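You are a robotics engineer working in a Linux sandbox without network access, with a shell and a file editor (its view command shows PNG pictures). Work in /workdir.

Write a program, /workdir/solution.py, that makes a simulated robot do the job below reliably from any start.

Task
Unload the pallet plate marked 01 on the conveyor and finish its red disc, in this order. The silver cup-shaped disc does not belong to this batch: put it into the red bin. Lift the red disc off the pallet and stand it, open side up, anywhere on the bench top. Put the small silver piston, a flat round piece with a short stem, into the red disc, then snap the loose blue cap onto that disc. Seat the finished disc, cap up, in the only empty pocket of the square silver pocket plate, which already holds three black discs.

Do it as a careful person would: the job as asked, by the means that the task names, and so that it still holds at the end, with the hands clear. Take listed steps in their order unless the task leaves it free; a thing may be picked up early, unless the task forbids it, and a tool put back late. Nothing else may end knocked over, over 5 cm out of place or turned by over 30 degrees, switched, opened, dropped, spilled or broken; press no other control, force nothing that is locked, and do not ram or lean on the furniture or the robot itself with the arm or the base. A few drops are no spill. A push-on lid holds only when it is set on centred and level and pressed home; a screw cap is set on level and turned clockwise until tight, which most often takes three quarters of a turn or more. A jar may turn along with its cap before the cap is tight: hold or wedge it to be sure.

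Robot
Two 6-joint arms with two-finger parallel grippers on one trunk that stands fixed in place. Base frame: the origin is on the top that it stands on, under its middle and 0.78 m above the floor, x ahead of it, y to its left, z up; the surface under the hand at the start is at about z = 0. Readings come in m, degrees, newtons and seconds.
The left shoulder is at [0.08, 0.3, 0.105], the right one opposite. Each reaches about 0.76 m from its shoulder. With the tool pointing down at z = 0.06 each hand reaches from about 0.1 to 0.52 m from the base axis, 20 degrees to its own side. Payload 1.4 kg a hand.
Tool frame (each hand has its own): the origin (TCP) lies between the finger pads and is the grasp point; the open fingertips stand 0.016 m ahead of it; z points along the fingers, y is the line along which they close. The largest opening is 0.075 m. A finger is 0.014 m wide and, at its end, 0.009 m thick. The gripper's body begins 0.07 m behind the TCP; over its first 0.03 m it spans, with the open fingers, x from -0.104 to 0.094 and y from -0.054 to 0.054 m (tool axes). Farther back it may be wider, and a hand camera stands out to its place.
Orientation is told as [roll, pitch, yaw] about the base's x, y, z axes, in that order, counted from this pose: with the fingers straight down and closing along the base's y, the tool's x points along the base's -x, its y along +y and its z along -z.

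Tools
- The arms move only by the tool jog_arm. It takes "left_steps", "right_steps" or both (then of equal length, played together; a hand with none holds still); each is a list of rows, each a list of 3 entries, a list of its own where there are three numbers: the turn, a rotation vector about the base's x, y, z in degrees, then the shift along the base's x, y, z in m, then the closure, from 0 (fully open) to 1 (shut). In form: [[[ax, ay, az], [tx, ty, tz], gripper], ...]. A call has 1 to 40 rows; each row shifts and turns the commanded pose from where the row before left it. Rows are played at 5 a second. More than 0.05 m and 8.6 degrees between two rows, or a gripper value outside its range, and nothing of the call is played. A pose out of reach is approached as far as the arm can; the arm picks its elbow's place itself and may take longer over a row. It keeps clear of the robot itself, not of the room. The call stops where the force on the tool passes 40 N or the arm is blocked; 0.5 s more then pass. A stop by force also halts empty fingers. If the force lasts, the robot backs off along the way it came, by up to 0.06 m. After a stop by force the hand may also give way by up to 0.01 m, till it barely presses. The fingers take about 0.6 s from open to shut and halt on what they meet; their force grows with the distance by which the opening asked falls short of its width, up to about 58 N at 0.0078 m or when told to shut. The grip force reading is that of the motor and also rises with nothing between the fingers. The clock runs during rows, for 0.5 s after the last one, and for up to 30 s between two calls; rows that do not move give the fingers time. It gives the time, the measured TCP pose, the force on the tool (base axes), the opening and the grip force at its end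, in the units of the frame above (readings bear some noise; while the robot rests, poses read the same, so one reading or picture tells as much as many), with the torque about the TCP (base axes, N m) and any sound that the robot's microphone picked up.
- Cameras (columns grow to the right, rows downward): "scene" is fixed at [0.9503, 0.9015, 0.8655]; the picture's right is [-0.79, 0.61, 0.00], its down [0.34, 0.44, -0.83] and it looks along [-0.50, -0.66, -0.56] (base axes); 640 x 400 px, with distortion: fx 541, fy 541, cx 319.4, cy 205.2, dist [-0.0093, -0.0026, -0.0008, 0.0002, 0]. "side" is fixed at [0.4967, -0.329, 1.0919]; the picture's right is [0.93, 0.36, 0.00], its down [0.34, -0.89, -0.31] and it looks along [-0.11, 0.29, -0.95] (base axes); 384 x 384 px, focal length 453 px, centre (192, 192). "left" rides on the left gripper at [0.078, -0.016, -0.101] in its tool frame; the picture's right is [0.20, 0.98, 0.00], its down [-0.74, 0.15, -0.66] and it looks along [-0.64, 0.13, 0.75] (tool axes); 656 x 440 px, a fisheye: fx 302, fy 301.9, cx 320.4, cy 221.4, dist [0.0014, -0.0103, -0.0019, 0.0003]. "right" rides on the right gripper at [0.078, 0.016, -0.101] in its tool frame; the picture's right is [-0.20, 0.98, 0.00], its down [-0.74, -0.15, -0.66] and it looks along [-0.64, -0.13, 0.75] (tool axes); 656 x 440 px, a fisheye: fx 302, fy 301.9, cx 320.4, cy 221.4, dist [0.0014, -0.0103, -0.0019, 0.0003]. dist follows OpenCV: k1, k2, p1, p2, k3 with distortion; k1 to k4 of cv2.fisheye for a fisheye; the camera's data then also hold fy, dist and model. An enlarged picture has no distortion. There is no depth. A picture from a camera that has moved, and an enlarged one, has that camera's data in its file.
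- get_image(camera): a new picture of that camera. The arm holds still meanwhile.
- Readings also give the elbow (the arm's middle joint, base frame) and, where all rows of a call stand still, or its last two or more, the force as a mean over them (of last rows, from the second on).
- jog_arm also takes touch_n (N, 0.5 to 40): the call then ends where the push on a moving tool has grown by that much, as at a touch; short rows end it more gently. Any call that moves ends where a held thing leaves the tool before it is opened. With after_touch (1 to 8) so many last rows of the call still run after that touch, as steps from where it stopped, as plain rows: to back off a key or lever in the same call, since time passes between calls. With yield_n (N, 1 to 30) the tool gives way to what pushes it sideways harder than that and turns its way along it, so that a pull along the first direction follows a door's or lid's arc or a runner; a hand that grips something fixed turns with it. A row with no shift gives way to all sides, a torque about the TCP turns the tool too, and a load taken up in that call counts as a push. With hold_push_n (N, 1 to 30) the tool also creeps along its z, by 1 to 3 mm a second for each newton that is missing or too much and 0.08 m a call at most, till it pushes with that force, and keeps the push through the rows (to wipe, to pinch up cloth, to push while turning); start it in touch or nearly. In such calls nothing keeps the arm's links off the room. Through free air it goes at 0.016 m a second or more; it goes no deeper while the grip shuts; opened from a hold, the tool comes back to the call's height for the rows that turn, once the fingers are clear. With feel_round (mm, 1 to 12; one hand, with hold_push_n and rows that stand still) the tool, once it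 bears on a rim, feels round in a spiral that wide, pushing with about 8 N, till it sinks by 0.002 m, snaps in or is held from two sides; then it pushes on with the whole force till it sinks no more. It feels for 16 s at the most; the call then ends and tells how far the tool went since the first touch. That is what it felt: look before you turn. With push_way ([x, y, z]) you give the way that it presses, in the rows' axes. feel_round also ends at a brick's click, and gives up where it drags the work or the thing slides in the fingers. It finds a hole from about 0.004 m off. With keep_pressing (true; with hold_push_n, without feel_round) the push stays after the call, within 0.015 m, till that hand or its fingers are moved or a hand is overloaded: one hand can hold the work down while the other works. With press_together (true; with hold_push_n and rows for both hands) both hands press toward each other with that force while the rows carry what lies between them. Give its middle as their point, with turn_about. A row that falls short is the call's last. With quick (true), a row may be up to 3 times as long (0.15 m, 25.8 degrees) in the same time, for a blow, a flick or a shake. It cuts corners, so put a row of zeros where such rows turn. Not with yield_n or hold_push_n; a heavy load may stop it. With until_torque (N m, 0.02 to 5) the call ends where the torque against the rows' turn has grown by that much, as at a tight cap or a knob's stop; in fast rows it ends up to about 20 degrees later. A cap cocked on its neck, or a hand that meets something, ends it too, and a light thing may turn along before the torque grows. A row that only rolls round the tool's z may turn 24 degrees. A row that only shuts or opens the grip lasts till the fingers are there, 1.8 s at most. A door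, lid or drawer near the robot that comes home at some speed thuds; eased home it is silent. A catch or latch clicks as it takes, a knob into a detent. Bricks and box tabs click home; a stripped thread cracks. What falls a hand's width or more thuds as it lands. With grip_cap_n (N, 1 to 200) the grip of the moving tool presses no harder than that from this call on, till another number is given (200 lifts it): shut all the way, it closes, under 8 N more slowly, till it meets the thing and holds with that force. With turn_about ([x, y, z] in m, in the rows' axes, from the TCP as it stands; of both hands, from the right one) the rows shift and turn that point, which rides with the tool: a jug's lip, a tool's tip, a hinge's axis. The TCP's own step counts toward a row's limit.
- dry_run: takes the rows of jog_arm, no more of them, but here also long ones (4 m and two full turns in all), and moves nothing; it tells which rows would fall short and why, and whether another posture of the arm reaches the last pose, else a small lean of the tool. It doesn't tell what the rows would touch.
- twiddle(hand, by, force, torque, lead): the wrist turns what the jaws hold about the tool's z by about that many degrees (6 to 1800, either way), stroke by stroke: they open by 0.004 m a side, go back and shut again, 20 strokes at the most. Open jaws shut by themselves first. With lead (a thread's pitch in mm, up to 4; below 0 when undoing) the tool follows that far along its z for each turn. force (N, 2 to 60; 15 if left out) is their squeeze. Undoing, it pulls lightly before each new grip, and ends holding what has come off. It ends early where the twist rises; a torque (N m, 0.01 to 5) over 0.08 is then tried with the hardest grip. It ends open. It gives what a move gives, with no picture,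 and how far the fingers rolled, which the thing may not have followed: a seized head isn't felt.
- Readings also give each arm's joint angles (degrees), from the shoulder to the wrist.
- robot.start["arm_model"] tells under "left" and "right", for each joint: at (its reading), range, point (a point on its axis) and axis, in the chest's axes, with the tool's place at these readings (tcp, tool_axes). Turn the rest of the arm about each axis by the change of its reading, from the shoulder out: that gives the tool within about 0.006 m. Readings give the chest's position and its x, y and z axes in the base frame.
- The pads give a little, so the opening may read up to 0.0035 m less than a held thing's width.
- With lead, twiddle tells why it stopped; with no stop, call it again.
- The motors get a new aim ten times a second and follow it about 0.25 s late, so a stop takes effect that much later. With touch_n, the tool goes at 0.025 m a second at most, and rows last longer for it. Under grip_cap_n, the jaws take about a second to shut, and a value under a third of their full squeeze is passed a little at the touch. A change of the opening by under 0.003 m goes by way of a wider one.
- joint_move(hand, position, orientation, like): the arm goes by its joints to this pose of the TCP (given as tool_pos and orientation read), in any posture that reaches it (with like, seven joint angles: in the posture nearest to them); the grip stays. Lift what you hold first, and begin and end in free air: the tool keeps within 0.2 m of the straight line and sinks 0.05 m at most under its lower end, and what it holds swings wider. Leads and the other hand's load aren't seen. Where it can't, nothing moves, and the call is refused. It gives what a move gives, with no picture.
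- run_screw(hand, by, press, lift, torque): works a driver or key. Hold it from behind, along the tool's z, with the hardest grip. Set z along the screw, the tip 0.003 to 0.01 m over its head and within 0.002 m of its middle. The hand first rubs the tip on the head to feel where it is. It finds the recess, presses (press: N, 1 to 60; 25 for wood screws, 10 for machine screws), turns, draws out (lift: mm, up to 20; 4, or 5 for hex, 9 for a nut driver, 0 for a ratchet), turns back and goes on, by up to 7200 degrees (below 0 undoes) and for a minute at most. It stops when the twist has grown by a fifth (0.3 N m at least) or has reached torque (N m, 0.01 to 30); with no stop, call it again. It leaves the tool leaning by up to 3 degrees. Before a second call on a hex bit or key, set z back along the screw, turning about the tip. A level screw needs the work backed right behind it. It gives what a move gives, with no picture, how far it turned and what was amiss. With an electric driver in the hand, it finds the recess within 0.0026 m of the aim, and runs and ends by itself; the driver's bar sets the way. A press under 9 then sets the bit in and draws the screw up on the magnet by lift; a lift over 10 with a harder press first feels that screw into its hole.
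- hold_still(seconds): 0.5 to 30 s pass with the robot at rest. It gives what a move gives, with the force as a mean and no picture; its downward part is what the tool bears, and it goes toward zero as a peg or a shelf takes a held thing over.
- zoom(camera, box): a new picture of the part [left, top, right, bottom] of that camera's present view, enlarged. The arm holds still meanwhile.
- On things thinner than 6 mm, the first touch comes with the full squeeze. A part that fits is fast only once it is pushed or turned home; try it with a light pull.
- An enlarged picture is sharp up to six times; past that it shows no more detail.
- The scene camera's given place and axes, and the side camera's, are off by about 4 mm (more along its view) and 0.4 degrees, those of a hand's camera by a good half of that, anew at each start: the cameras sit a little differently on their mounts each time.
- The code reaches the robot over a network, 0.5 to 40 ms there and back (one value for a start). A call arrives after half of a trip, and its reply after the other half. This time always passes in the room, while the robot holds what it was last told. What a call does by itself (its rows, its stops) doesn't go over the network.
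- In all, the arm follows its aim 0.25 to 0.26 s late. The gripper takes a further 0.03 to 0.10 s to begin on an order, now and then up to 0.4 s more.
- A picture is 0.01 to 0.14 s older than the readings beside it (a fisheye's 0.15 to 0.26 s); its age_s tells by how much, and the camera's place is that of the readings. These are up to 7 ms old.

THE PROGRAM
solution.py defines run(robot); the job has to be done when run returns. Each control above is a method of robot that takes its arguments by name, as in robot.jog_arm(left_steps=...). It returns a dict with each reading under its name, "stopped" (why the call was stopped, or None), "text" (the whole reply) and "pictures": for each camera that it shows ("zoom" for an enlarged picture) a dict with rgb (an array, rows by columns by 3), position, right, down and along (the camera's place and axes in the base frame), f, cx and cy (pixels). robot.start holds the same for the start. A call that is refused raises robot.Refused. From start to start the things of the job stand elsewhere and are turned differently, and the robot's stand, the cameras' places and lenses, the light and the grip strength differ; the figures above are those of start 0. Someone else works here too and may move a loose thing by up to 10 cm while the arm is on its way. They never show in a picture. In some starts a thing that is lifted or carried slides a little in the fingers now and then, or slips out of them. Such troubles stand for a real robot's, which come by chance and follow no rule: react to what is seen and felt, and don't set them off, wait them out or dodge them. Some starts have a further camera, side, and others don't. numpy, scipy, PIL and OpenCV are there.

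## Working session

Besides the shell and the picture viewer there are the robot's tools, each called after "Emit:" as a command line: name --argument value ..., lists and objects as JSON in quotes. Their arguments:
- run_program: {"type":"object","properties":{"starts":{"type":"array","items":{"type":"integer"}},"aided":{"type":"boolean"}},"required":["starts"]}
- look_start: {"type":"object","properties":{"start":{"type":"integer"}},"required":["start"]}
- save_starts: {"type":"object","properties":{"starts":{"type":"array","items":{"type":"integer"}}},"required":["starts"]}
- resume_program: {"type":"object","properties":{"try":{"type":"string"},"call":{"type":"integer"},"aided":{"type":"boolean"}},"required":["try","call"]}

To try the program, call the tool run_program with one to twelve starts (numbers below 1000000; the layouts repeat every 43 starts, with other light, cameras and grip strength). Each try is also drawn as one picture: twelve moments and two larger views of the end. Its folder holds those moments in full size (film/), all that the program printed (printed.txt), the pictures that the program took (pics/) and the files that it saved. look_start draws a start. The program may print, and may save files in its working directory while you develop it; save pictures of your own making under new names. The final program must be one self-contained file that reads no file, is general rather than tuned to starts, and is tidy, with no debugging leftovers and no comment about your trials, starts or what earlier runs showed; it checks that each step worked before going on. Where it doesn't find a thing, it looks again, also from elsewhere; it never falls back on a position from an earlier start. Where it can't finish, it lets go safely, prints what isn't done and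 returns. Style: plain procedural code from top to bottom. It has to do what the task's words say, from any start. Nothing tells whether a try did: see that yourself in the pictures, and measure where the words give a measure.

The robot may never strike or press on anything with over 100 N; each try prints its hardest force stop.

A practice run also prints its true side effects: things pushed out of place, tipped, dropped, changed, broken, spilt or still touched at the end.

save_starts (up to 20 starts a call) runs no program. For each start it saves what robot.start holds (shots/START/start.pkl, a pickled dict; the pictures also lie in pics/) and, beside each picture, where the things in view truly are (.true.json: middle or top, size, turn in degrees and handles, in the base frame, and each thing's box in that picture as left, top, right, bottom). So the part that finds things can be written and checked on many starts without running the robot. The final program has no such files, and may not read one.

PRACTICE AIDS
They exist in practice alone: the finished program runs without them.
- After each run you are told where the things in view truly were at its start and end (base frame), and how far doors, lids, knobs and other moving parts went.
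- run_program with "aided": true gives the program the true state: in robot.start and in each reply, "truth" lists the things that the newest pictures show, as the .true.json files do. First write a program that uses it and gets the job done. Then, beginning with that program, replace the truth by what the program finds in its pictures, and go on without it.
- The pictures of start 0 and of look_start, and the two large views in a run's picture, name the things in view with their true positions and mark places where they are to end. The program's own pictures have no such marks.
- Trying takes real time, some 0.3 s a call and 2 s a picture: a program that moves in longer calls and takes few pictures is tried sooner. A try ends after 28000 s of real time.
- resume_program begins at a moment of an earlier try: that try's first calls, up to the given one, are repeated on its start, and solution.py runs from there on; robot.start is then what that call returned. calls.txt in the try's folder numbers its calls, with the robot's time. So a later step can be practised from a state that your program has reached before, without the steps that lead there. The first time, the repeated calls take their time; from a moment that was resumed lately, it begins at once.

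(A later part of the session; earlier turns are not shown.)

```bash
cd /workdir; cat src/p4_plan.py src/p5_find.py
```

```text
# ---------------------------------------------------------------- planning

def hand_points(width):
    """Points on the outside of a hand that is open this wide, in its tool frame; those of the fingers come first."""
    half = width / MM / 2
    points = [(x, side * (half + y), z) for z, front, thick in FINGER_CUTS for side in (1, -1)
              for x, y in ((7, thick), (7, 0), ((front + 7) / 2, thick), (front, 4))]
    points += [(x, side * (max(wide, half + 31) if wide > 50 else wide), z) for x, z, wide in BODY_CUTS for side in (-1, 0, 1)]
    return MM * np.array(points)


def room_map(job, cleared=()):
    """For each cell of the bench, its distance from what is not known to be bare; cleared lists (place, radius) to leave out."""
    bare = np.zeros(CELLS.shape[:2], bool)
    for view in job.views:
        pixels, slant = project(view, CELLS), apart(CELLS, view.eye) / view.eye[2]
        bare[(look_up(view.usable, pixels) > 0) & (slant < 1)] = False
        bare |= (look_up(view.bare, pixels) > 0) & (slant < 2.2)
    for place, radius in cleared:
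        bare |= apart(CELLS, place) < radius
    return CELL * (ndimage.distance_transform_edt(bare) - ndimage.distance_transform_edt(~bare))


def room_at(room, points):
    return look_up(room, (points - CELLS[0, 0])[..., 1::-1] / CELL)


def headroom(job, points):
    """Least distance of these points from the conveyor, the pallet, the arms' columns and the mast."""
    least = apart(points, STILL).min() - 0.05
    for hand in HANDS:
        least = min(least, np.maximum(apart(points, arm_base(job, hand)) - 0.04, points[:, 2] - 0.15).min())
    if job.pallet:
        local = (points - job.pallet.origin) @ job.pallet.axes
        for low, high in CONVEYOR_BOXES:
            beyond = np.maximum(low - local, local - high)
            least = min(least, (np.linalg.norm(beyond.clip(0), axis=1) + beyond.max(1).clip(None, 0)).min())
    return least


def tcp_over(foot, axes, tips):
    """The TCP that puts the grip point on the upright through foot, the lowest fingertip corner so high over it."""
    lowest = 0.016 * axes[2, 2] - 0.007 * abs(axes[2, 0])
    return foot - axes @ GRIP_POINT * FLAT + (tips - lowest) * UP


def facing(axes):
    """The level direction in which a hand faces."""
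    return unit(np.cross(axes[:, 1], UP))


def tilt_of(axes):
    return np.degrees(np.arcsin(axes[:, 2] @ facing(axes)))


def hover_over(foot, axes):
    """Where a hand waits, and from where its camera sees the place well, before it goes in."""
    if foot[2] > HOVER:
        return tcp_over(foot, axes, 0.045) - 0.06 * facing(axes)
    back = 0.002 * max(0, tilt_of(axes) - 25)
    return tcp_over(foot, axes, 0) * FLAT - back * facing(axes) + HOVER * UP


def risk(job, room, foot, axes, grip):
    """How near a hand that holds a thing at foot, or its line of sight, comes to anything else: 0 when well clear, 1 at a touch."""
    def nearness(distance):
        return max(0, 1 - distance / 0.015) ** 2

    def clearance(points, clutter):
        return np.maximum(room_at(room, points), points[:, 2] - clutter).min()

    outside = hand_points(grip.opening) @ axes.T
    pos, hover = tcp_over(foot, axes, grip.tips), hover_over(foot, axes)
    if foot[2] > HOVER:
        return nearness(headroom(job, hover + outside))
    points = pos + outside
    sight_line = np.linspace(foot, pos + 0.03 * UP + axes @ (job.mount["left"][0] * [1, 0, 1]), 12)[2:8]
    return (nearness(clearance(points, LOW_CLUTTER)) + 0.1 * nearness(clearance(points, TALL_CLUTTER))
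            + nearness(points[8 * len(FINGER_CUTS):, 2].min())
            + nearness(headroom(job, np.vstack([points, points + 0.02 * UP, points + 0.04 * UP, hover + outside])))
            + min(1, nearness(clearance(sight_line, LOW_CLUTTER / 2))) / 2 + min(2, nearness(headroom(job, sight_line))))


def reachable(job, hand, foot, axes, grip):
    return all(inverse(job, hand, pos, axes)[1] > 2 for pos in (tcp_over(foot, axes, grip.tips + 0.02), hover_over(foot, axes)))


def stances(job, room, hand, foot, tilt, grip, tipping=0):
    """The ways in which a hand can face a place, both at this tilt and tipped further, as (cost, tipped axes)."""
    arm = foot - arm_base(job, hand)
    options = [(twist, [tool_axes(bearing(arm) + twist, tilt + more) for more in sorted({0, tipping})]) for twist in range(-105, 106, 15)]
    return [(risk(job, room, foot, both[-1], grip) + 0.003 * abs(twist) + 0.2 * apart(arm, STILL), both[-1])
            for twist, both in options if all(reachable(job, hand, foot, axes, grip) for axes in both)]


def cheapest(job, foot, options):
    """The best of these stances, as (cost, axes), given those that have failed at this place before."""
    failed = [axes for place, axes in job.bumps if apart(place, foot) < 0.02]
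    return min(((cost + sum(2 * np.exp(-(np.linalg.norm(axes - other) / 0.4) ** 2) for other in failed), axes)
                for cost, axes in options), key=lambda option: option[0])


def within_reach(job, hand, foot, axes, grip):
    """Ask the robot whether the hand gets to a place without meeting the robot itself."""
    make_way(job, hand)
    hover = hover_over(foot, axes), axes
    rows = route_rows(job, hand, *hover, 0.12) + swing_rows(job, hand, tcp_over(foot, axes, grip.tips), axes, 0.12, hover)
    return "meet" not in job.robot.dry_run(**{hand + "_steps": [[np.degrees(turn).tolist(), by.tolist(), 0.0] for turn, by in rows]})["text"]


def choose(job, hands, stops, grip, tilts=ALL_TILTS, favourite=None):
    """The hand, and its axes at each (foot, radius) of stops, that takes a thing at the first and tips it in at the next at the least risk."""
    room, feet = room_map(job, stops), [foot for foot, _ in stops]
    table = {(hand, tilt): [stances(job, room, hand, foot, tilt, grip, grip.tipping * bool(i or job.held)) for i, foot in enumerate(feet)]
             for hand in hands for tilt in tilts}
    for _ in range(25):
        plans = []
        for (hand, tilt), options in table.items():
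            if all(options):
                costs, axes = zip(*(cheapest(job, foot, some) for foot, some in zip(feet, options)))
                plans.append(SimpleNamespace(hand=hand, tilt=tilt, axes=axes, risk=costs[0], cost=sum(costs) + 0.006 * abs(tilt - 15)))
        if not plans:
            return None
        plan = min(plans, key=lambda plan: plan.cost - 0.15 * (plan.hand == favourite))
        blocked = [(foot, axes) for foot, axes in zip(feet, plan.axes) if not within_reach(job, plan.hand, foot, axes, grip)]
        say('plan', plan.hand, plan.tilt, [round(bearing(facing(a)) - bearing(f - arm_base(job, plan.hand))) for a, (f, _) in zip(plan.axes, stops)], plan.cost, plan.risk, 'BLOCKED' if blocked else '')
        if not blocked:
            return plan
        job.bumps += blocked
    return None


def choose_turn(job, name):
    """How to take a tipped disc so that tilting the hand, from plan.tilt to plan.end, turns it toward upright."""
    foot, axis = job.places[name], job.tipped[name]
    lying, room, plans = abs(axis[2]) < 0.5, room_map(job, [(foot, CLEARED[name])]), []
    for hand in HANDS:
        straight = bearing(foot - arm_base(job, hand))
        for yaw in (bearing(axis), bearing(-axis)) if lying else straight + np.arange(-90, 91, 30):
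            for tilt in range(-25, 46, 10):
                axes, way = tool_axes(yaw, tilt), np.sign(axis @ heading(yaw) if lying else 10 - tilt)
                end = np.clip(tilt + 90 * way, -25, 45)
                if abs(end - tilt) >= (50 if lying else 70) and reachable(job, hand, foot, axes, DISC_GRIP):
                    cost = risk(job, room, foot, axes, DISC_GRIP) + 0.3 * (1 - heading(yaw) @ heading(straight)) + 2 * strain(job, hand, foot)
                    plans.append(SimpleNamespace(hand=hand, tilt=tilt, end=end, axes=[axes], risk=cost, cost=cost - 0.01 * abs(end - tilt)))
    return next((plan for plan in sorted(plans, key=lambda plan: plan.cost)[:6]
                 if within_reach(job, plan.hand, foot, plan.axes[0], DISC_GRIP)), None)


def strain(job, hand, place):
    """How far a place is outside the ring in which a hand works well with its fingers nearly upright."""
    distance = apart(place, arm_base(job, hand))
    return np.maximum(distance - 0.4, 0.24 - distance).clip(0)


def work_spot(job, hand, tilt, partners):
    """A free place on the bench from which one hand also gets to each of partners, and how this hand faces it."""
    room = room_map(job)
    spots = CELLS[(np.abs(CELLS[..., 0] - 0.3) < 0.14) & (np.abs(CELLS[..., 1]) < 0.45)][::7]
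    costs = 15 * (0.08 - room_at(room, spots)).clip(0) + 0.7 * apart(spots, [0.28, 0, 0])
    for name in partners:
        if name in job.places:
            costs += 4 * np.min([strain(job, who, spots) + strain(job, who, job.places[name]) for who in HANDS], 0)
    options = []
    for _ in range(16):
        spot, cost = spots[costs.argmin()], costs.min()
        costs[apart(spots, spot) < 0.03] = np.inf
        if room_at(room, spot) > 0.04:
            options += [(cost + more, spot, axes) for more, axes in stances(job, room, hand, spot, tilt, DISC_GRIP)]
    return min(options, key=lambda option: option[0])[1:] if options else (None, None)


# ------------------------------------------------------------------ finding

def measure(job, hand, name, guess, reach=12, depth=0.06):
    """The foot of a thing that stands upright near guess, from an enlarged picture; None where it does not."""
    shape = SHAPES[name]
    view = close_view(job, hand, guess + MM * shape.height / 2 * UP, MM * (shape.radius + reach + 12))
    return view and measure_in(job, view, name, guess, reach, depth)


def measure_in(job, view, name, guess, reach=12, depth=0.06):
    shape = SHAPES[name]
    if job.held and job.held.hand == view.hand:
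        hide_held(job, view)
    sighting = locate(view, name, guess, reach=reach, depth=depth, give=1 if name == "pocket" else 4)
    sight_line = sighting.foot - view.eye
    if 0.4 < sighting.fit < 0.9 and name != "pocket":
        slope = np.clip((shape.level - sighting.foot[2]) / apart(sight_line, STILL), -0.12, 0.12)
        again = locate(view, name, sighting.foot, unit(UP + slope * unit(sight_line * FLAT)), reach=4, depth=0.03)
        sighting = max(sighting, again, key=lambda one: one.fit)
    show(view, name, sighting, guess)
    if not plausible(job, view, name, sighting):
        return None
    if name == "pocket":
        # Its soft rim tells its distance poorly, so its known height counts too: the more, the steeper the view.
        look = unit(sight_line)
        sighting.foot += look * look[2] * (shape.level - sighting.foot[2]) / (look[2] ** 2 + 0.25)
    else:
        calibrate(job, view, sighting, shape.level, 4.0 if name in ("piston", "covered disc") else 0.7 if sighting.fit > 0.9 else 2.0)
    job.places[name], job.close = sighting.foot, view
    job.tipped.pop(name, None)
    say('     ->', sighting.foot, 'offset', job.offset[view.hand].round(1).tolist())
    return sighting.foot


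def plausible(job, view, name, sighting):
    """Whether a fit is good, upright, at the right height, and not that of a thing with a like outline."""
    shape, sight_line = SHAPES[name], sighting.foot - view.eye
    height = view.eye[2] + sight_line @ sighting.axis - shape.level
    if sighting.fit < LEAST_FIT.get(name, 0.72) or lean(sighting.axis) > 9 or abs(height) > 0.009 + 0.035 * np.linalg.norm(sight_line):
        return False
    if name == "cap":
        return abs(height) < 0.015
    if name == "pocket":
        return shows_empty(view, sighting.foot)
    if name == "seated disc":
        low, high = (redness(view, sighting.foot, [20], [level], range(150, 211, 10)) for level in (1.5, 14))
        say('   seated', low, high, height * 1e3, lean(sighting.axis))
        return lean(sighting.axis) < 4.5 and (low < 0.6 * high or height < 0.003)
    if name == "red disc":
        return not shows_base(view, sighting.foot, sighting.axis, shape.height)
    if name == "silver disc on the pallet":
        return abs(apart(sighting.foot, job.places["red disc on the pallet"]) - SEAT_PITCH) < 0.01
    return True


def measure_tipped(job, hand, name, guess):
    """The place under the middle of a disc that lies on its side or its open end; its axis goes into job.tipped."""
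    shape = SHAPES["tipped " + name]
    view = close_view(job, hand, guess + 0.017 * UP, 0.048)
    if not view:
        return None
    fits = []
    for axis in [UP] + [heading(bearing(view.eye - guess) + turn) for turn in range(-75, 76, 30)]:
        fit = locate(view, "tipped " + name, guess + 0.017 * UP - MM * shape.height / 2 * axis, axis, reach=14, depth=0.09, give=15)
        fit.middle = fit.foot + MM * shape.height / 2 * fit.axis
        if abs(lean(fit.axis) - lean(axis)) < 8 and abs(fit.middle[2] - 0.017) < 0.016:
            fits.append(fit)
    best = max(fits, key=lambda fit: fit.fit, default=None)
    if not best or best.fit < 0.65:
        return None
    show(view, "tipped " + name, best, guess, name)
    reversed_end = shows_base(view, best.foot, best.axis, shape.height)
    say('   face', reversed_end, lean(best.axis))
    if lean(best.axis) < 45 and (not reversed_end or name == "silver disc"):
        return measure_in(job, view, name, best.foot, reach=4, depth=0.03)
    job.tipped[name] = -best.axis if reversed_end else best.axis
    job.places[name] = best.middle * FLAT
    return job.places[name]


def confirm(job, view, name, near=None):
    """Measure what the wide view just taken seems to show, if so asked only near a place; tells whether it is the thing."""
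    seen = places(job, view, name)
    if near is not None:
        seen = sorted(((score - 2 * apart(place, near), place) for score, place in seen if apart(place, near) < 0.16),
                      key=lambda entry: -entry[0])
    say('confirm', view.hand, name, near, [(round(float(s), 2), (1e3 * p).round().tolist()) for s, p in seen])
    if name == "bin":
        job.places.update((name, place) for _, place in seen[:1])
        return bool(seen)
    for place, reach in [(place, 8) for _, place in seen[:2]] + [(near, 24)] * (near is not None):
        if measure(job, view.hand, name, place, reach, depth=0.12) is not None:
            return True
        if "tipped " + name in SHAPES and not job.held and measure_tipped(job, view.hand, name, place) is not None:
            return True
    return False


def search(job, names, least=0):
    """Sweep both hand cameras over the bench, at least so many times, until they have shown all these things."""
    for hand in HANDS:
        back_out(job, hand)
        set_opening(job, hand, 0)
    for name in names:
        job.places.pop(name, None)
    for count, (*bearings, tilt) in enumerate(SWEEPS, 1):
        play(job, {hand: route_rows(job, hand, *station(job, hand, yaw, tilt=tilt)) for hand, yaw in zip(HANDS, bearings)})
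        for hand in HANDS:
            view = wide_view(job, hand)
            for name in names:
                if name not in job.places:
                    confirm(job, view, name)
        if count >= least and all(name in job.places for name in names):
            return True
    return False


def sight(job, hand, name, axes):
    """Hover over a thing's last place, take a fresh look round, and measure the thing; it is forgotten if it is not near."""
    guess = job.places.pop(name)
    if guess[2] > HOVER:
        arm = guess - arm_base(job, hand)
        travel(job, hand, *station(job, hand, bearing(arm), min(0.44, apart(arm, STILL) - 0.1), 0.29, 43))
    else:
        travel(job, hand, hover_over(guess, axes), axes)
    view = wide_view(job, hand)
    if name == "silver disc on the pallet":
        confirm(job, view, "red disc on the pallet", job.places["red disc on the pallet"])
    found = confirm(job, view, name, guess)
    if not found:
        job.bumps.append((guess, axes))
    return found


def find(job, name, grip, hands=HANDS, onward=(), tilts=ALL_TILTS):
    """Find and measure a thing, upright, with the hand that suits it best; returns that hand's plan, or None."""
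    radius, looked = CLEARED.get(name, 0.03), None
    for _ in range(8):
        if name not in job.places and not search(job, [name]):
            return None
        if name in job.tipped:
            if not turn_over(job, name):
                return None
            looked = None
            continue
        plan = choose(job, hands, [(job.places[name], radius + 0.015 * (looked is None)), *onward], grip, tilts, looked or job.busy)
        if not plan or plan.hand == looked:
            return plan
        looked = plan.hand if sight(job, plan.hand, name, plan.axes[0]) else None
    return None


def find_pallet(job):
    """Measure both discs on the pallet; they also tell where the pallet and the conveyor are in the way."""
    plan = find(job, "red disc on the pallet", DISC_GRIP)
    if not plan or not confirm(job, job.views[-1], "silver disc on the pallet"):
        return False
    red, silver = job.places["red disc on the pallet"], job.places["silver disc on the pallet"]
    left = unit((red - silver) * FLAT) * np.sign(red[1] - silver[1])
    job.pallet = SimpleNamespace(origin=(red + silver) / 2 * FLAT, axes=np.c_[np.cross(left, UP), left, UP])
    return True
```

```bash
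cd /workdir; cat src/p6_hand.py src/p3_spot.py
```

```text
# ----------------------------------------------------------------- handling

def holding(job):
    """Whether the thing that was taken is still between the fingers."""
    if job.held and abs(opening(job, job.held.hand) - job.held.grip.width + 0.0012) > 0.0035:
        say('LOST', job.held.name, opening(job, job.held.hand))
        job.places.pop(job.held.name, None)
        job.held = None
    return job.held is not None


def held_pose(job):
    pos, axes = pose(job, job.held.hand)
    return pos + axes @ job.held.foot, axes @ job.held.axis


def reach_round(job, plan, name, grip):
    """Take the open fingers down round a thing, measuring it again on the way; returns its foot, or None."""
    hand, axes, foot = plan.hand, plan.axes[0], job.places[name]
    top = 0.04 if name in job.tipped else MM * SHAPES[name].height
    if foot[2] > HOVER:
        closer = measure(job, hand, name, foot, reach=6, depth=0.03)
        foot = foot if closer is None else closer
        return foot if settle(job, hand, tcp_over(foot, axes, grip.tips), axes, 0.002) else None
    if plan.risk > SOME_RISK and name not in job.tipped:
        ease(job, hand, tcp_over(foot, axes, 0.07) - 0.008 * facing(axes), axes)
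        measure(job, hand, name, foot)
        foot = job.places[name]
        settle(job, hand, tcp_over(foot, axes, 0.065), axes)
    if not ease(job, hand, tcp_over(foot, axes, top + 0.014), axes):
        return None
    foot = (measure_tipped if name in job.tipped else measure)(job, hand, name, foot)
    if foot is None or not settle(job, hand, tcp_over(foot, axes, top + 0.004), axes):
        return None
    if grip.feel is None:
        lower(job, hand, top + 0.004 - grip.tips, force=8, step=0.004, clear=0.012)
        return foot if (pose(job, hand)[0] - tcp_over(foot, axes, grip.tips))[2] < 0.007 else None
    if lower(job, hand, top + 0.011 - grip.feel, clear=top - grip.feel):
        foot = foot * FLAT + (pose(job, hand)[0] - tcp_over(STILL, axes, grip.feel))[2] * UP
        say('touch at', foot[2] * 1e3)
        if foot[2] > 0.007:
            return None
        settle(job, hand, tcp_over(foot, axes, grip.tips), axes, 0.0006)
    return foot


def shut_on(job, hand, name, foot, grip, tilt):
    """Shut the fingers on a thing that stands at foot; they open again if it is not between them."""
    squeeze(job, hand, 0, grip_cap_n=grip.force)
    pos, axes = pose(job, hand)
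    job.held = SimpleNamespace(name=name, hand=hand, grip=grip, tilt=tilt, foot=(foot - pos) @ axes * [1, 0, 1], axis=UP @ axes)
    say('gripped', name, opening(job, hand), job.held.foot)
    if abs(opening(job, hand) - grip.width + 0.0012) > 0.0035:
        job.held = None
        squeeze(job, hand, grip.opening)


def take(job, plan, name, grip):
    """Pick up a thing that was just measured, and hover with it; tells whether it is in the hand."""
    hand, axes = plan.hand, plan.axes[0]
    hover = hover_over(job.places[name], axes)
    set_opening(job, hand, grip.opening)
    travel(job, hand, hover, axes)
    foot = reach_round(job, plan, name, grip)
    if foot is None:
        say('BUMP', name)
        job.bumps.append((job.places[name], axes))
    else:
        shut_on(job, hand, name.replace(" on the pallet", ""), foot, grip, plan.tilt)
    raise_by(job, hand, 0.015 if hover[2] > PALLET_SEAT else 0.03)
    if job.held:
        del job.places[name]
    move(job, hand, hover, axes, step=0.015)
    return holding(job)


def measure_held(job, view, least=0.75):
    """Update how the thing sits in the fingers, between which it may have slid or swung, if the view shows it clearly."""
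    held, best = job.held, None
    for swing in (0, -9, 9, -18, 18):
        turn = rotation([0, np.radians(swing), 0])
        guess = view.tool_pos + view.tool_axes @ (GRIP_POINT + turn @ (held.foot - GRIP_POINT))
        sighting = locate(view, held.name, guess, view.tool_axes @ turn @ held.axis, reach=6, depth=0.03, give=3)
        if not best or sighting.fit > best.fit + 0.1:
            best = sighting
        if best.fit > 0.8:
            break
    show(view, 'held ' + held.name, best, guess, held.name)
    if best.fit > least:
        held.foot, held.axis = (best.foot - view.tool_pos) @ view.tool_axes, best.axis @ view.tool_axes


def carry_to(job, foot, axis=UP, tolerance=0.001):
    """Bring the held thing's foot to this place, with its axis as given."""
    axes = pose(job, job.held.hand)[1]
    now = axes @ job.held.axis
    axes = rotation(unit(np.cross(now, axis)) * np.arccos(min(1, now @ axis))) @ axes
    return settle(job, job.held.hand, foot - axes @ job.held.foot, axes, tolerance)


def tipped_axis(job):
    """The held thing's axis when it is tipped to go in, its near edge low."""
    angle = np.radians(job.held.grip.tipping)
    return np.cos(angle) * UP - np.sin(angle) * facing(pose(job, job.held.hand)[1])


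def line_up(job, seat, gap, tolerance, looks=3, axis=UP):
    """Centre the held thing with its foot gap over the foot of seat; tells whether seat is still there."""
    for _ in range(looks):
        if not carry_to(job, job.places[seat] + gap * UP, axis, tolerance) and holding(job):
            say('BUMP', seat)
            job.bumps.append((job.places[seat], pose(job, job.held.hand)[1]))
            return False
        if not holding(job):
            return False
        view = close_view(job, job.held.hand, job.places[seat] + (gap / 2 + 0.006) * UP, 0.032 + gap / 2)
        measure_held(job, view, 0.75 if gap > 0.035 else 0.85)
        if measure_in(job, view, seat, job.places[seat]) is None:
            return False
        foot, now = held_pose(job)
        say('line up', foot - job.places[seat], 'lean', lean(now))
        if apart(foot, job.places[seat]) < tolerance and np.linalg.norm(now - axis) < np.radians(2):
            break
    return True


def bring(job, seat):
    """Carry the held thing to its seat, which may have been moved meanwhile, and hover over it."""
    held = job.held
    for _ in range(4):
        plan = seat in job.places or search(job, [seat])
        plan = plan and choose(job, [held.hand], [(job.places[seat] + held.grip.over * UP, CLEARED[seat] + 0.015)],
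                               held.grip, [held.tilt])
        if not plan or not holding(job):
            return False
        before = job.places[seat]
        if sight(job, held.hand, seat, tool_axes(bearing(facing(plan.axes[0])), held.tilt)) and apart(job.places[seat], before) < 0.025:
            return holding(job)
    return False


def press(job, hand, force, **options):
    """Push straight down with this force."""
    return play(job, {hand: [(STILL, STILL)] * 10}, hold_push_n=force, push_way=[0, 0, -1], **options)


def release(job, gap=0.006):
    """Open the fingers by gap a side and draw them straight up, clear of the thing."""
    hand, grip = job.held.hand, job.held.grip
    job.held = None
    squeeze(job, hand, grip.width + 2 * gap)
    raise_by(job, hand, 0.035)


def back_out(job, hand):
    """Go up from the bench to the height at which the hands travel."""
    pos, axes = pose(job, hand)
    if pos[2] < HOVER - 0.01:
        move(job, hand, hover_over(pos * FLAT, axes), axes, step=0.015)


def put_down(job, partners, level=True):
    """Set the held thing on a free place of the bench, handy for partners; tells whether it is seen standing there."""
    hand, name = job.held.hand, job.held.name
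    back_out(job, hand)
    for look in (True, False):
        spot, axes = work_spot(job, hand, job.held.tilt, partners)
        say('spot', spot)
        if spot is None:
            return False
        travel(job, hand, hover_over(spot, axes), axes)
        if not holding(job):
            return False
        if look:
            wide_view(job, hand)
    if level:
        measure_held(job, close_view(job, hand, held_pose(job)[0] + 0.01 * UP, 0.04))
    carry_to(job, spot + 0.012 * UP, tolerance=0.003)
    lower(job, hand, 0.026, clear=0.009)
    say('set down', held_pose(job)[0])
    release(job, 0.008)
    job.places[name] = spot
    standing = measure(job, hand, name, spot) is not None
    back_out(job, hand)
    return standing


def turn_over(job, name):
    """Give a tipped disc a turn that lets it drop onto its base or its side; tells whether there was a way to try."""
    plan = choose_turn(job, name)
    if plan and sight(job, plan.hand, name, plan.axes[0]) and name in job.tipped:
        plan = choose_turn(job, name)
        say('turn', plan and (plan.hand, plan.tilt, plan.end, bearing(facing(plan.axes[0])), plan.cost))
        if plan and take(job, plan, name, DISC_GRIP):
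            held = job.held
            middle = held.foot + 0.018 * held.axis
            held.tilt, held.axis = plan.end, UP @ tool_axes(0, plan.end)
            held.foot = middle - 0.024 * held.axis
            del job.tipped[name]
            put_down(job, ["pocket"], level=False)
    return plan is not None and not job.held


def fetch(job, name, grip, seat, tilts=ALL_TILTS):
    """Pick up a thing so that it can go on to seat, by way of a free place where that is safer; tells whether it is in the hand."""
    for last in (False, True):
        plan = find(job, name, grip, onward=[(job.places[seat] + grip.over * UP, CLEARED[seat] + 0.015)], tilts=tilts)
        if plan and (last or plan.risk < SOME_RISK and plan.cost < MOST_RISK):
            return take(job, plan, name, grip)
        plan = name in job.places and find(job, name, grip)
        if not plan or not take(job, plan, name, grip) or not put_down(job, [seat]):
            return False
    return False
# ------------------------------------------- first sightings in a wide view

def ring(radius, count=24):
    return radius * np.array([heading(yaw) for yaw in np.arange(count) * 360 / count])


def on_level(view, wanted, height, reach=0.6):
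    """Where every other one of the wanted pixels meets the level at this height."""
    looks = rays(view, 2 * np.argwhere((wanted & (view.usable > 0))[::2, ::2])[:, ::-1])
    drop = view.eye[2] - height
    looks = looks[looks[:, 2] < -abs(drop) / reach]
    return view.eye - looks * drop / looks[:, 2:]


def peaks(places, scores, least):
    """The best few places that lie apart, each after its score."""
    found, scores = [], scores.copy()
    while len(found) < 3 and len(scores) and scores.max() > least:
        found.append((scores.max(), places[scores.argmax()]))
        scores[apart(places, found[-1][1]) < 0.04] = -1
    return found


def coloured_places(view, wanted, shape, height):
    """Feet of the coloured patches whose size puts them near this height."""
    count, patches, stats, middles = cv2.connectedComponentsWithStats((wanted & (view.usable > 0)).astype(np.uint8))
    found = []
    for (_, _, wide, tall, area), middle in zip(stats[1:], middles[1:]):
        look = rays(view, middle)
        if area < 120 or area < 0.45 * wide * tall or look[2] > -0.1:
            continue
        angle = np.arccos(look @ view.axes[:, 2])
        face = np.pi * shape.radius ** 2 * -look[2] + 1.6 * shape.radius * shape.height * np.hypot(*look[:2])
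        distance = MM * view.focal[0] * np.sqrt(face / (area * np.sinc(angle / np.pi)))
        foot = view.eye + distance * look - MM * shape.height / 2 * UP
        if abs(foot[2] - height) < 0.02 + 0.08 * distance and distance < 0.65:
            found.append((1 - abs(foot[2] - height) / 0.05, foot))
        elif height == 0 and 0.7 < (view.eye[2] - foot[2]) / view.eye[2] < 1.45 and view.eye[2] < -0.55 * look[2]:
            found.append((0.0, (view.eye - look * (view.eye[2] - MM * shape.height / 2) / look[2]) * FLAT))
    return found


def grey_places(view, radius, height):
    """Feet of small round things without colour that stand mostly clear on the bench."""
    middles = on_level(view, (view.bare == 0) & (np.abs(view.colour[..., 1:]).max(2) < 0.25), MM * height)
    clear = look_up(view.bare, project(view, middles[:, None] + ring(MM * (1.2 * radius + 9)))).mean(1)
    filled = 1 - look_up(view.bare, project(view, middles[:, None] + ring(MM * 0.6 * radius, 8))).mean(1)
    shades = look_up(view.colour, project(view, middles[:, None] + ring(MM * 0.7 * radius, 8)))
    likely = (clear > 0.35) & (filled > 0.7) & (np.median(shades[..., 0], 1) > -0.8) & (np.abs(shades[..., 1:]).max((1, 2)) < 0.35)
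    rim = round_shape(radius, 0, 0, [(radius, 0, -180, 172, 0, ANY)]).edges[::2]
    scores = scan(view, view.slopes, rim, middles[likely], UP) + 0.3 * clear[likely]
    return peaks(middles[likely] * FLAT, scores, 0.5)


def pocket_places(view):
    """Floors of the round pockets that make a square with three dark discs."""
    dark = cv2.blur(((view.colour[..., 0] < -0.9) | (view.colour[..., 2] - view.colour[..., 1] > 0.7)).astype(np.float32), (11, 11))
    rims = on_level(view, (dark < 0.3) & (np.abs(view.colour[..., 1]) < 0.25)
                    & (ndimage.minimum_filter(view.bare, 45) == 0), PLATE_TOP)
    beside = look_up(dark, project(view, rims[:, None] + ring(POCKET_PITCH) + 0.012 * UP))
    opposite = look_up(dark, project(view, rims[:, None] + ring(POCKET_PITCH * 2 ** 0.5) + 0.012 * UP))
    square = np.minimum(opposite, np.minimum(np.roll(beside, 3, 1), np.roll(beside, -3, 1))).max(1)
    likely = (square > 0.4) & (beside.mean(1) < 0.45)
    floors = rims[likely] * FLAT + POCKET_FLOOR * UP
    return peaks(floors, scan(view, view.slopes, SHAPES["pocket"].edges[::4], floors, UP) + 0.2 * square[likely], 0.5)


def bin_places(view):
    """Middles of the bin's floor that make its silhouette cover a brick-red patch."""
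    brick = (view.colour[..., 1] > 0.3) & (np.abs(view.colour[..., 2] + 0.14) < 0.17) & (view.usable > 0)
    count, patches, stats, middles = cv2.connectedComponentsWithStats(
        cv2.morphologyEx(brick.astype(np.uint8), cv2.MORPH_CLOSE, np.ones((5, 5))))
    corners = np.array([[x, y, z] for x, z in BIN_PROFILE for y in (-BIN_HALF_WIDTH, 0, BIN_HALF_WIDTH)])
    usable, found = view.usable[::2, ::2] > 0, []
    for label in np.flatnonzero(stats[1:, cv2.CC_STAT_AREA] > 900) + 1:
        look, patch = rays(view, middles[label]), patches[::2, ::2] == label
        if look[2] > -0.3:
            continue

        def misfit(state):
            hull = project(view, state * FLAT + corners @ rotation(UP * state[2] * 10).T) / 2
            cover = np.zeros(patch.shape, np.uint8)
            cv2.fillConvexPoly(cover, cv2.convexHull(np.clip(8 * hull, -9999, 9999).astype(np.int32)), 1, shift=3)
            cover = (cover > 0) & usable
            return -(cover & patch).sum() / (cover | patch).sum()

        start = (view.eye - look * (view.eye[2] - 0.025) / look[2]) * FLAT
        starts = [start + UP * yaw / 10 for yaw in np.arange(6) * np.pi / 3]
        best = min((minimize(misfit, state, method="Nelder-Mead", options=dict(
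            initial_simplex=state + 0.025 * np.eye(4)[:, 1:], xatol=1e-3, fatol=5e-3)) for state in starts), key=lambda fit: fit.fun)
        if best.fun < -0.6:
            found.append((-best.fun, best.x * FLAT))
    return found


def silver_places(view, red):
    """Feet of grey cups that stand one seat's pitch from the red disc on its pallet."""
    feet = red + np.vstack([ring(SEAT_PITCH + more, 400) for more in (-0.002, 0, 0.002)])
    return peaks(feet, scan(view, view.slopes, SHAPES["silver disc on the pallet"].edges, feet, UP), 0.1)


def places(job, view, name):
    """Where a wide view seems to show the thing, as (score, foot), the likeliest first."""
    shape = SHAPES.get(name)
    if name == "bin":
        found = bin_places(view)
    elif name == "pocket":
        found = pocket_places(view)
    elif name == "piston":
        found = grey_places(view, 14.5, 3)
    elif name == "silver disc":
        found = grey_places(view, 22, 12)
    elif name == "silver disc on the pallet":
        found = silver_places(view, job.places["red disc on the pallet"])
    elif name == "cap":
        found = coloured_places(view, view.colour[..., 2] - view.colour[..., 1] > 0.3, shape, 0)
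    else:
        wanted = (view.colour[..., 1] > 0.5) & (view.colour[..., 2] > 0.03)
        if name in ("covered disc", "finished disc"):
            blue = cv2.dilate((view.colour[..., 2] - view.colour[..., 1] > 0.3).astype(np.uint8), np.ones((3, 3))) > 0
            wanted = ndimage.binary_propagation(wanted, mask=wanted | blue)
        found = coloured_places(view, wanted, shape, shape.level)
    return sorted(found, key=lambda entry: -entry[0])
```

```bash
cd /workdir; cat src/p2_see.py; cat dev/sum.py
```

```text
# ---------------------------------------------------------------- pictures

def project(view, points):
    """Pixels at which a view shows these places."""
    x, y, z = np.moveaxis((points - view.eye) @ view.axes, -1, 0)
    if view.fisheye is None:
        scale = 1 / np.maximum(z, 1e-3)
    else:
        radius = np.hypot(x, y) + 1e-12
        angle = np.arctan2(radius, z)
        scale = angle * np.polyval(view.fisheye, angle * angle) / radius
    return np.stack([x * scale, y * scale], -1) * view.focal + view.centre


def rays(view, pixels):
    """Directions in which a wide view's pixels look."""
    flat = (pixels - view.centre) / view.focal
    radius = np.linalg.norm(flat, axis=-1, keepdims=True)
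    angle = radius
    for _ in range(3):
        angle = radius / np.polyval(view.fisheye, angle * angle)
    return np.concatenate([unit(flat) * np.sin(angle), np.cos(angle)], -1) @ view.axes.T


def look_up(image, pixels):
    """The image's values at the nearest pixels; those outside get the border's."""
    index = np.clip(np.rint(pixels).astype(int), 0, [image.shape[1] - 1, image.shape[0] - 1])
    return image[index[..., 1], index[..., 0]]


def channels(rgb, blur):
    """Brightness, redness and blueness on a log scale, so that steps do not depend on the light."""
    log = np.log(cv2.GaussianBlur(rgb.astype(np.float32), (0, 0), blur) + 12)
    return np.dstack([log.mean(2), log[..., 0] - log[..., 1], log[..., 2] - log[..., 1]])


def slopes_of(rgb, blur):
    image = channels(rgb, blur)
    return np.stack([cv2.Sobel(image, -1, 1, 0), cv2.Sobel(image, -1, 0, 1)], 2) / 4


def hide(view, points):
    """Mark what lies behind the hull of these places as not to be used."""
    hull = cv2.convexHull(np.clip(project(view, points), -3000, 3000).astype(np.int32))
    cv2.fillConvexPoly(view.usable, hull, 0)


def drum(foot, axis, radius, low, high):
    """Points on the two rims of a cylinder, whose sizes are in mm."""
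    first, second = across(axis)
    angles = np.linspace(0, 2 * np.pi, 24)[:, None]
    ring = radius * (np.cos(angles) * first + np.sin(angles) * second)
    return foot + MM * np.vstack([ring + low * axis, ring + high * axis])


def hide_held(job, view):
    held, shape = job.held, SHAPES[job.held.name]
    foot, axis = view.tool_pos + view.tool_axes @ held.foot, view.tool_axes @ held.axis
    hide(view, drum(foot, axis, shape.radius + 1, 0, 8 if held.name == "piston" else shape.height))


def redness(view, foot, radii, heights, angles):
    """How red a view shows places round an upright axis: radii and heights in mm, angles from the far side."""
    beyond = bearing(foot - view.eye)
    points = [foot + MM * (r * heading(beyond + angle) + z * UP) for r in radii for z in heights for angle in angles]
    return np.median(look_up(channels(view.rgb, 1.5)[..., 1], project(view, np.array(points))))


def shows_base(view, foot, axis, height):
    """Whether the end of a disc that its axis points to is its base: a plain face, with no bore and no blue cap."""
    image = channels(view.rgb, 1.5)
    inner, rim, edge = (look_up(image, project(view, drum(foot, axis, radius, level, level)))
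                        for radius, level in ((13.5, height), (17, height), (20, height - 2)))
    return np.percentile(np.abs(inner - rim).max(1), 70) < 0.15 and np.percentile(edge[:, 2] - edge[:, 1], 75) < 0.2


def shows_empty(view, floor):
    """Whether a pocket's floor looks like the plate round it."""
    image = channels(view.rgb, 1.5)
    inner, outer = (project(view, drum(floor, UP, radius, level, level)) for radius, level in ((10, 3), (26, 7)))
    inner, outer = (np.median(look_up(image, pixels[np.argsort(look_up(view.usable, pixels), kind="stable")[-20:]]), 0)
                    for pixels in (inner, outer))
    say('   empty', (inner - outer).astype(float).round(2).tolist())
    return inner[0] - outer[0] > -0.8 and np.abs(inner - outer)[1:].max() < 0.3


def camera_pose(picture):
    axes = Rotation.from_matrix(np.array([picture["right"], picture["down"], picture["along"]]).T)
    return np.array(picture["position"]), axes.as_matrix()


def place_view(job, view):
    """Set a view's camera and hand to where they were, by the latest joint offsets."""
    view.eye, view.axes = corrected(job, view.hand, view.joints, *view.read)
    mount_pos, mount_axes = job.mount[view.hand]
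    view.tool_axes = view.axes @ mount_axes.T
    view.tool_pos = view.eye - view.tool_axes @ mount_pos
    view.eye = view.eye + view.tool_axes @ job.camera_shift[view.hand]
    return view


def align_camera(job, view):
    """Refine where a camera sits on its hand by where it sees the dark outline of the shut fingers."""
    levels, halves = np.array(FINGER_OUTLINE).T
    edges = [([0, side * np.interp(z, levels, halves), z], [0, side, 0]) for z in range(-20, 23, 2) for side in (1, -1)]
    edges += [([0, y, levels[-1]], [0, 0, 2]) for y in np.linspace(-1, 1, 9)]
    points, outward = MM * np.array(edges).transpose(1, 0, 2)
    points = points + [0, 0.0012 * OUTWARD[view.hand], 0] + job.camera_shift[view.hand] - CAMERA_SHIFTS[:, None]
    brightness = channels(view.rgb, 1.0)[..., 0]
    outer, inner = (cv2.remap(brightness, project(view, view.tool_pos + (points + step * outward) @ view.tool_axes.T).astype(np.float32),
                              None, cv2.INTER_LINEAR) for step in (0.4, -0.4))
    job.shift_votes[view.hand] += (outer - inner).clip(0, 1).mean(1) / (outer - inner).clip(0, 1).mean(1).max()
    job.camera_shift[view.hand] = CAMERA_SHIFTS[job.shift_votes[view.hand].argmax()]
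    place_view(job, view)


def make_view(job, hand, picture):
    view = SimpleNamespace(
        hand=hand, rgb=picture["rgb"], joints=joint_angles(job, hand), read=camera_pose(picture),
        focal=np.array([picture["f"], picture.get("fy", picture["f"])]), centre=np.array([picture["cx"], picture["cy"]]),
        fisheye=np.r_[1, picture["dist"]][::-1] if picture.get("model") == "fisheye" else None)
    place_view(job, view)
    view.usable = np.pad(np.ones(np.subtract(view.rgb.shape[:2], 6), np.uint8), 3)
    if view.fisheye is not None:
        rows, columns = np.indices(view.usable.shape)
        view.usable[np.hypot(columns - view.centre[0], rows - view.centre[1]) > LENS_ANGLE * view.focal[0]] = 0
    half = opening(job, hand) / MM / 2
    for side in (1, -1):
        for pair in zip(FINGER_COVER, FINGER_COVER[1:]):
            corners = [[x, side * (half + y), z] for z, front, back, thick in pair for x in (front, back) for y in (-1, thick)]
            hide(view, view.tool_pos + MM * np.array(corners) @ view.tool_axes.T)
    hide(view, view.tool_pos + MM * np.array([[x, y, -68] for x in (-106, 0) for y in range(-50, 51, 20)]) @ view.tool_axes.T)
    return view


def wide_view(job, hand):
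    view = make_view(job, hand, job.robot.get_image(camera=hand)["pictures"][hand])
    if opening(job, hand) < 0.001:
        align_camera(job, view)
    if job.held and job.held.hand == hand:
        hide_held(job, view)
    view.slopes = slopes_of(view.rgb, 1.1)
    view.bare = bare_bench(view)
    view.colour = channels(view.rgb, 1.0)
    view.colour -= np.median(view.colour[(view.bare if view.bare.any() else view.usable) > 0], 0)
    job.views.append(view)
    return view


def close_view(job, hand, middle, radius):
    """An enlarged picture of the ball of this radius round middle; None where the camera does not see it."""
    lens = job.lens[hand]
    pos, axes = pose(job, hand)
    lens.eye, lens.axes = pos + axes @ job.mount[hand][0], axes @ job.mount[hand][1]
    pixel, size = project(lens, middle), np.array(lens.rgb.shape[1::-1])
    if not look_up(np.pad(np.ones(size[::-1] - 8), 4), pixel):
        return None
    half = np.clip(radius * lens.focal[0] / np.linalg.norm(middle - lens.eye), 45, 150)
    pixel = np.clip(pixel, half, size - half)
    box = [int(edge) for edge in np.r_[pixel - half, pixel + half]]
    return make_view(job, hand, job.robot.zoom(camera=hand, box=box)["pictures"]["zoom"])


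def bare_bench(view):
    """Which pixels of a wide view show empty bench: those of large smooth patches."""
    edges = np.linalg.norm(view.slopes, axis=(2, 3)) > 0.05
    count, specks, stats, _ = cv2.connectedComponentsWithStats(edges.astype(np.uint8))
    edges &= (stats[:, cv2.CC_STAT_AREA] > 25)[specks]
    smooth = cv2.erode((~edges & (view.usable > 0)).astype(np.uint8), np.ones((5, 5)))
    count, patches = cv2.connectedComponents(smooth, connectivity=4)
    near = CELLS[apart(CELLS, view.eye) < 2 * view.eye[2]]
    areas = np.bincount(look_up(patches, project(view, near)), minlength=count) * CELL ** 2
    areas[0] = 0
    return cv2.dilate((areas >= max(1e-3, min(0.03, areas.max())))[patches].astype(np.uint8), np.ones((7, 7))) & view.usable


# ------------------------------------------------------------ round things

def round_shape(radius, height, level, arcs, sides=()):
    """Edge points of a turned part, in mm from the middle of its foot, which stands at level (m).

    An arc is (radius, height, from, to, rounding, step), its angles counted from the side that
    faces the camera; a side is (radius, from, to, step). step is how the picture's channels
    change across that edge, going outward.
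    """
    rows = [(r, z, np.radians(angle), 0, rounding, *step) for r, z, first, last, rounding, step in arcs
            for angle in np.linspace(first, last, max(4, int((last - first) * r / 80)))]
    rows += [(r, z, 0, side, 0, *step) for r, low, high, step in sides
             for side in (1, -1) for z in np.arange(low, high, 1.5)]
    return SimpleNamespace(radius=radius, height=height, level=level, edges=np.array(rows))


def plain_cylinder(height):
    return round_shape(20, height, 0, [(19, 1, -80, 80, 1, ANY), (19, height - 1, 100, 260, 1, ANY), (19.6, height - 0.4, -70, 70, 0, ANY)],
                       [(19.95, 3, height - 2, ANY)])


ANY, RED, BLUE, DARK, LIGHT = (0, 0, 0), (0, -1, 0), (0, 0.7, -0.7), (1, 0, 0), (-1, 0, 0)
RED_FOOT, RED_WALL = (19, 1, -80, 80, 1, RED), (19.95, 3, 23, RED)
CAP_TOP = [(19, 28, 100, 260, 1, BLUE), (19.95, 25.1, -70, 70, 0, BLUE)]
RED_TOP = [(19, 24, 100, 260, 1, RED), (16, 24, -70, 70, -1, DARK)]
SILVER_TOP = [(19, 24, 95, 265, 1, ANY), (16, 24, -70, 70, -1, ANY)]
SHAPES = {
    "red disc": round_shape(20, 25, 0, [RED_FOOT] + RED_TOP, [RED_WALL]),
    "red disc on the pallet": round_shape(20, 25, PALLET_SEAT, RED_TOP, [(19.95, 7, 23, RED)]),
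    "finished disc": round_shape(20, 29, 0, [RED_FOOT] + CAP_TOP, [RED_WALL]),
    "seated disc": round_shape(20, 29, POCKET_FLOOR, CAP_TOP, [(19.95, 10, 23, RED)]),
    "covered disc": round_shape(20, 29, 0, [RED_FOOT], [(19.95, 3, 20, RED)]),
    "silver disc": plain_cylinder(25),
    "tipped silver disc": plain_cylinder(25),
    "tipped red disc": plain_cylinder(25),
    "tipped finished disc": plain_cylinder(29),
    "silver disc on the pallet": round_shape(20, 25, PALLET_SEAT, SILVER_TOP + [(22, 4, -80, 80, 0, ANY)], [(19.95, 7, 23, ANY)]),
    "cap": round_shape(20, 8, 0, [(19.95, 4.2, -80, 80, 0, BLUE), (19, 7, 100, 260, 1, BLUE)]),
    "piston": round_shape(15, 16, 0, [(13.75, 3.1, -90, 90, 1, DARK), (14.45, 3.8, -70, 70, 0, LIGHT),
                                      (13.45, 5.1, 110, 250, 1, ANY)], [(3.7, 8, 15, ANY)]),
    "pocket": round_shape(22, 7, POCKET_FLOOR, [(21.5, 6, -180, 176, 0, ANY)]),
}


def outline(view, edges, foot, axis):
    """Pixels of a shape's edge points, and their outward normals, for one foot or for many."""
    radius, height, angle, side, rounding = edges[:, :5].T[..., None]
    foot = foot[..., None, :]
    toward = view.eye - foot - ((view.eye - foot) @ axis)[..., None] * axis
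    angle = angle + side * np.arccos(np.minimum(1, MM * radius / np.linalg.norm(toward, axis=-1, keepdims=True)))
    toward = unit(toward)
    sideways = np.cross(axis, toward)
    cos, sin = np.cos(angle), np.sin(angle)
    points = foot + MM * (height * axis + radius * (cos * toward + sin * sideways))
    tangents = np.where(side, side * axis, cos * sideways - sin * toward)
    points += MM * rounding * unit(np.cross(tangents, view.eye - points))
    pixels = project(view, points)
    return pixels, unit(project(view, points + 1e-4 * tangents) - pixels)[..., ::-1] * [-1, 1]


def response(steps, wanted):
    """How strongly steps in the channels go the way that is wanted; any way counts where none is."""
    return np.where(wanted.any(-1), (steps * wanted).sum(-1), np.linalg.norm(steps, axis=-1))


def scan(view, slopes, edges, feet, axis):
    """How well a shape's outline lies on the picture's edges, for each of many places."""
    scores = []
    for some in np.array_split(feet, len(feet) // 2000 + 1):
        pixels, normals = outline(view, edges, some, axis)
        slope, normals = look_up(slopes, pixels), normals[..., None]
        over = response(slope[..., 0, :] * normals[..., 0, :] + slope[..., 1, :] * normals[..., 1, :], edges[:, 5:])
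        along = np.linalg.norm(slope[..., 0, :] * normals[..., 1, :] - slope[..., 1, :] * normals[..., 0, :], axis=-1)
        worth = over / (np.abs(over) + 0.05) - 0.6 * along / (along + 0.05)
        scores.append((worth * look_up(view.usable, pixels)).mean(1))
    return np.concatenate(scores)


def rough_foot(view, shape, guess, axis, reach, depth):
    """The place near guess at which the shape's outline best meets the picture's edges."""
    sight = guess + MM * shape.edges[0, 1] * axis - view.eye
    scale = pixels_per_mm(view, guess)
    step = max(0.7, reach / 20)
    offsets = np.arange(-reach, reach + step, step)
    offsets = np.array([(a, b) for a in offsets for b in offsets if np.hypot(a, b) <= reach]) @ across(unit(sight)) * MM
    feet = np.vstack([guess + (sight + offsets) * stretch - sight for stretch in np.arange(1 - depth, 1.001 + depth, 0.03)])
    slopes = slopes_of(view.rgb, max(0.9, 0.8 * step * scale)) * max(1, 0.9 * step * scale)
    return feet[scan(view, slopes, shape.edges[::2], feet, axis).argmax()]


def pixels_per_mm(view, place):
    spans = project(view, place + MM * np.array(across(unit(place - view.eye)))) - project(view, place)
    return np.sqrt(abs(np.linalg.det(spans)))


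def locate(view, name, guess, axis=UP, reach=12, depth=0.06, give=4.0):
    """Fit a shape to an enlarged view, starting within reach (mm) of guess and about give degrees of axis.

    It returns the foot, the axis, and as fit the share of the outline that lies on edges.
    """
    shape = SHAPES[name]
    guess = rough_foot(view, shape, guess, axis, reach, depth)
    scale = pixels_per_mm(view, guess)
    image, leans = channels(view.rgb, max(0.6, 0.12 * scale)), np.radians(across(axis))
    state = np.r_[guess / MM, 0, 0]
    step = max(0.25, 0.05 * scale)
    width = max(2, round(0.2 * scale / step))

    def draw(state):
        return outline(view, shape.edges, state[:3] * MM, unit(axis + state[3:] @ leans))

    for span in (1.5, 1.0, 0.7, 0.5):
        pixels, normals = draw(state)
        count = int(max(span * scale, 1.5) / step) + width
        offsets = np.arange(-count, count + 1) * step
        lines = pixels[:, None] + offsets[:, None] * normals[:, None]
        profiles = np.mean([cv2.remap(image, (lines + aside * scale * normals[:, None, ::-1] * [1, -1]).astype(np.float32),
                                      None, cv2.INTER_LINEAR) for aside in (-0.3, 0, 0.3)], 0)
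        steps = response(profiles[:, 2 * width:] - profiles[:, :-2 * width], shape.edges[:, None, 5:])
        best, strength, shown = steps.argmax(1), steps.max(1), look_up(view.usable, pixels) > 0
        good = shown & (best > 0) & (best < steps.shape[1] - 1) & (strength > 0.03)
        if good.sum() < 12:
            return SimpleNamespace(foot=guess, axis=axis, fit=0.0)
        found = pixels + offsets[best + width, None] * normals
        weights = np.sqrt(strength[good] / (strength[good] + 0.05))
        solution = least_squares(
            lambda x: np.r_[((draw(x)[0] - found) * normals).sum(1)[good] * weights / scale, 0.3 * x[3:] / give],
            state, loss="soft_l1" if span > 1.2 else "cauchy", f_scale=span / 3, x_scale=[1, 1, 1, give, give], max_nfev=15)
        state = solution.x
    close = np.abs(solution.fun[:-2] / weights) < max(0.3, 0.6 / scale)
    return SimpleNamespace(foot=state[:3] * MM, axis=unit(axis + state[3:] @ leans),
                           fit=close.sum() / max(shown.sum(), 0.6 * len(shown)))


def calibrate(job, view, sighting, height, axis_noise):
    """Refine the arm's joint offsets by a thing known to stand upright at this height, and move the sighting along."""
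    hand = view.hand
    seen_foot, seen_axis = (sighting.foot - view.eye) @ view.axes, sighting.axis @ view.axes
    points, hinges = forward(job, hand, view.joints + job.offset[hand])[2:]
    slopes = np.radians(np.vstack([np.cross(hinges, UP).T[:2], np.cross(hinges, sighting.foot - points).T[2:]]))
    doubt = job.doubt[hand] + np.diag((0.15 * OFFSET_SPREAD) ** 2)
    noise = np.diag([np.radians(axis_noise), np.radians(axis_noise), 0.006 * np.linalg.norm(seen_foot)]) ** 2
    gain = doubt @ slopes.T @ np.linalg.inv(slopes @ doubt @ slopes.T + noise)
    job.offset[hand][TURNING_JOINTS] -= gain @ np.r_[sighting.axis[:2], sighting.foot[2] - height]
    job.doubt[hand] = doubt - gain @ slopes @ doubt
    for earlier in job.views + [view]:
        place_view(job, earlier)
    sighting.foot, sighting.axis = view.eye + view.axes @ seen_foot, view.axes @ seen_axis


import sys,glob,re
for run in sorted(glob.glob('/workdir/runs/'+sys.argv[1]+'*')):
    try: T=open(run+'/out.txt').read().split('\n')
    except Exception: print(run,'no log'); continue
    ev=[]
    for l in T:
        n=l.split(' ')[0]
        if '=====' in l: ev.append(n+':'+l.split()[-1].split('_')[0].upper())
        elif 'LOST' in l: ev.append(n+':LOST-'+l.split()[2])
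        elif 'BUMP' in l: ev.append(n+':BUMP-'+l.split()[2])
        elif 'thud' in l: ev.append(n+':thud')
        elif 'gripped' in l and float(l.split('[')[0].split()[-1])<.003: ev.append(n+':missed')
        elif 'piston_in sunk' in l: ev.append(l.split()[1][:3]+'%.0f'%float(l.split()[-1]))
        elif 'cap sunk' in l: ev.append('cap%.1f'%float(l.split()[-2])+l.split()[-1][0])
        elif ' pressed ' in l: ev.append('press'+l.split()[-1][0])
        elif 'centre cap' in l: ev.append('centre')
        elif 'in pocket' in l: ev.append('pk'+l.split('pocket ')[1].replace(' ',''))
        elif ' turn ' in l and '#' not in l: ev.append(n+':turn')
        elif 'set down' in l: ev.append('down')
        elif 'BLOCKED' in l: ev.append('blk')
        elif '#' in l and 'stopped' in l and 'changed by as much' not in l and 'left the tool' not in l: ev.append(n+':STOP('+l.split('): ')[-1][:30]+')')
        elif '#' in l and 'out of reach' in l: ev.append(n+':reach')
        elif ' plan ' in l and '#' not in l:
            c=float(l.split(']')[-1].split()[0])
            if c>.8: ev.append(n+':risk%.1f'%c)
        elif ' real ' in l: ev.append('| %s calls %.0fs'%(n,float(l.split()[2])))
    print(run.split('/')[-1],' '.join(ev))
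```

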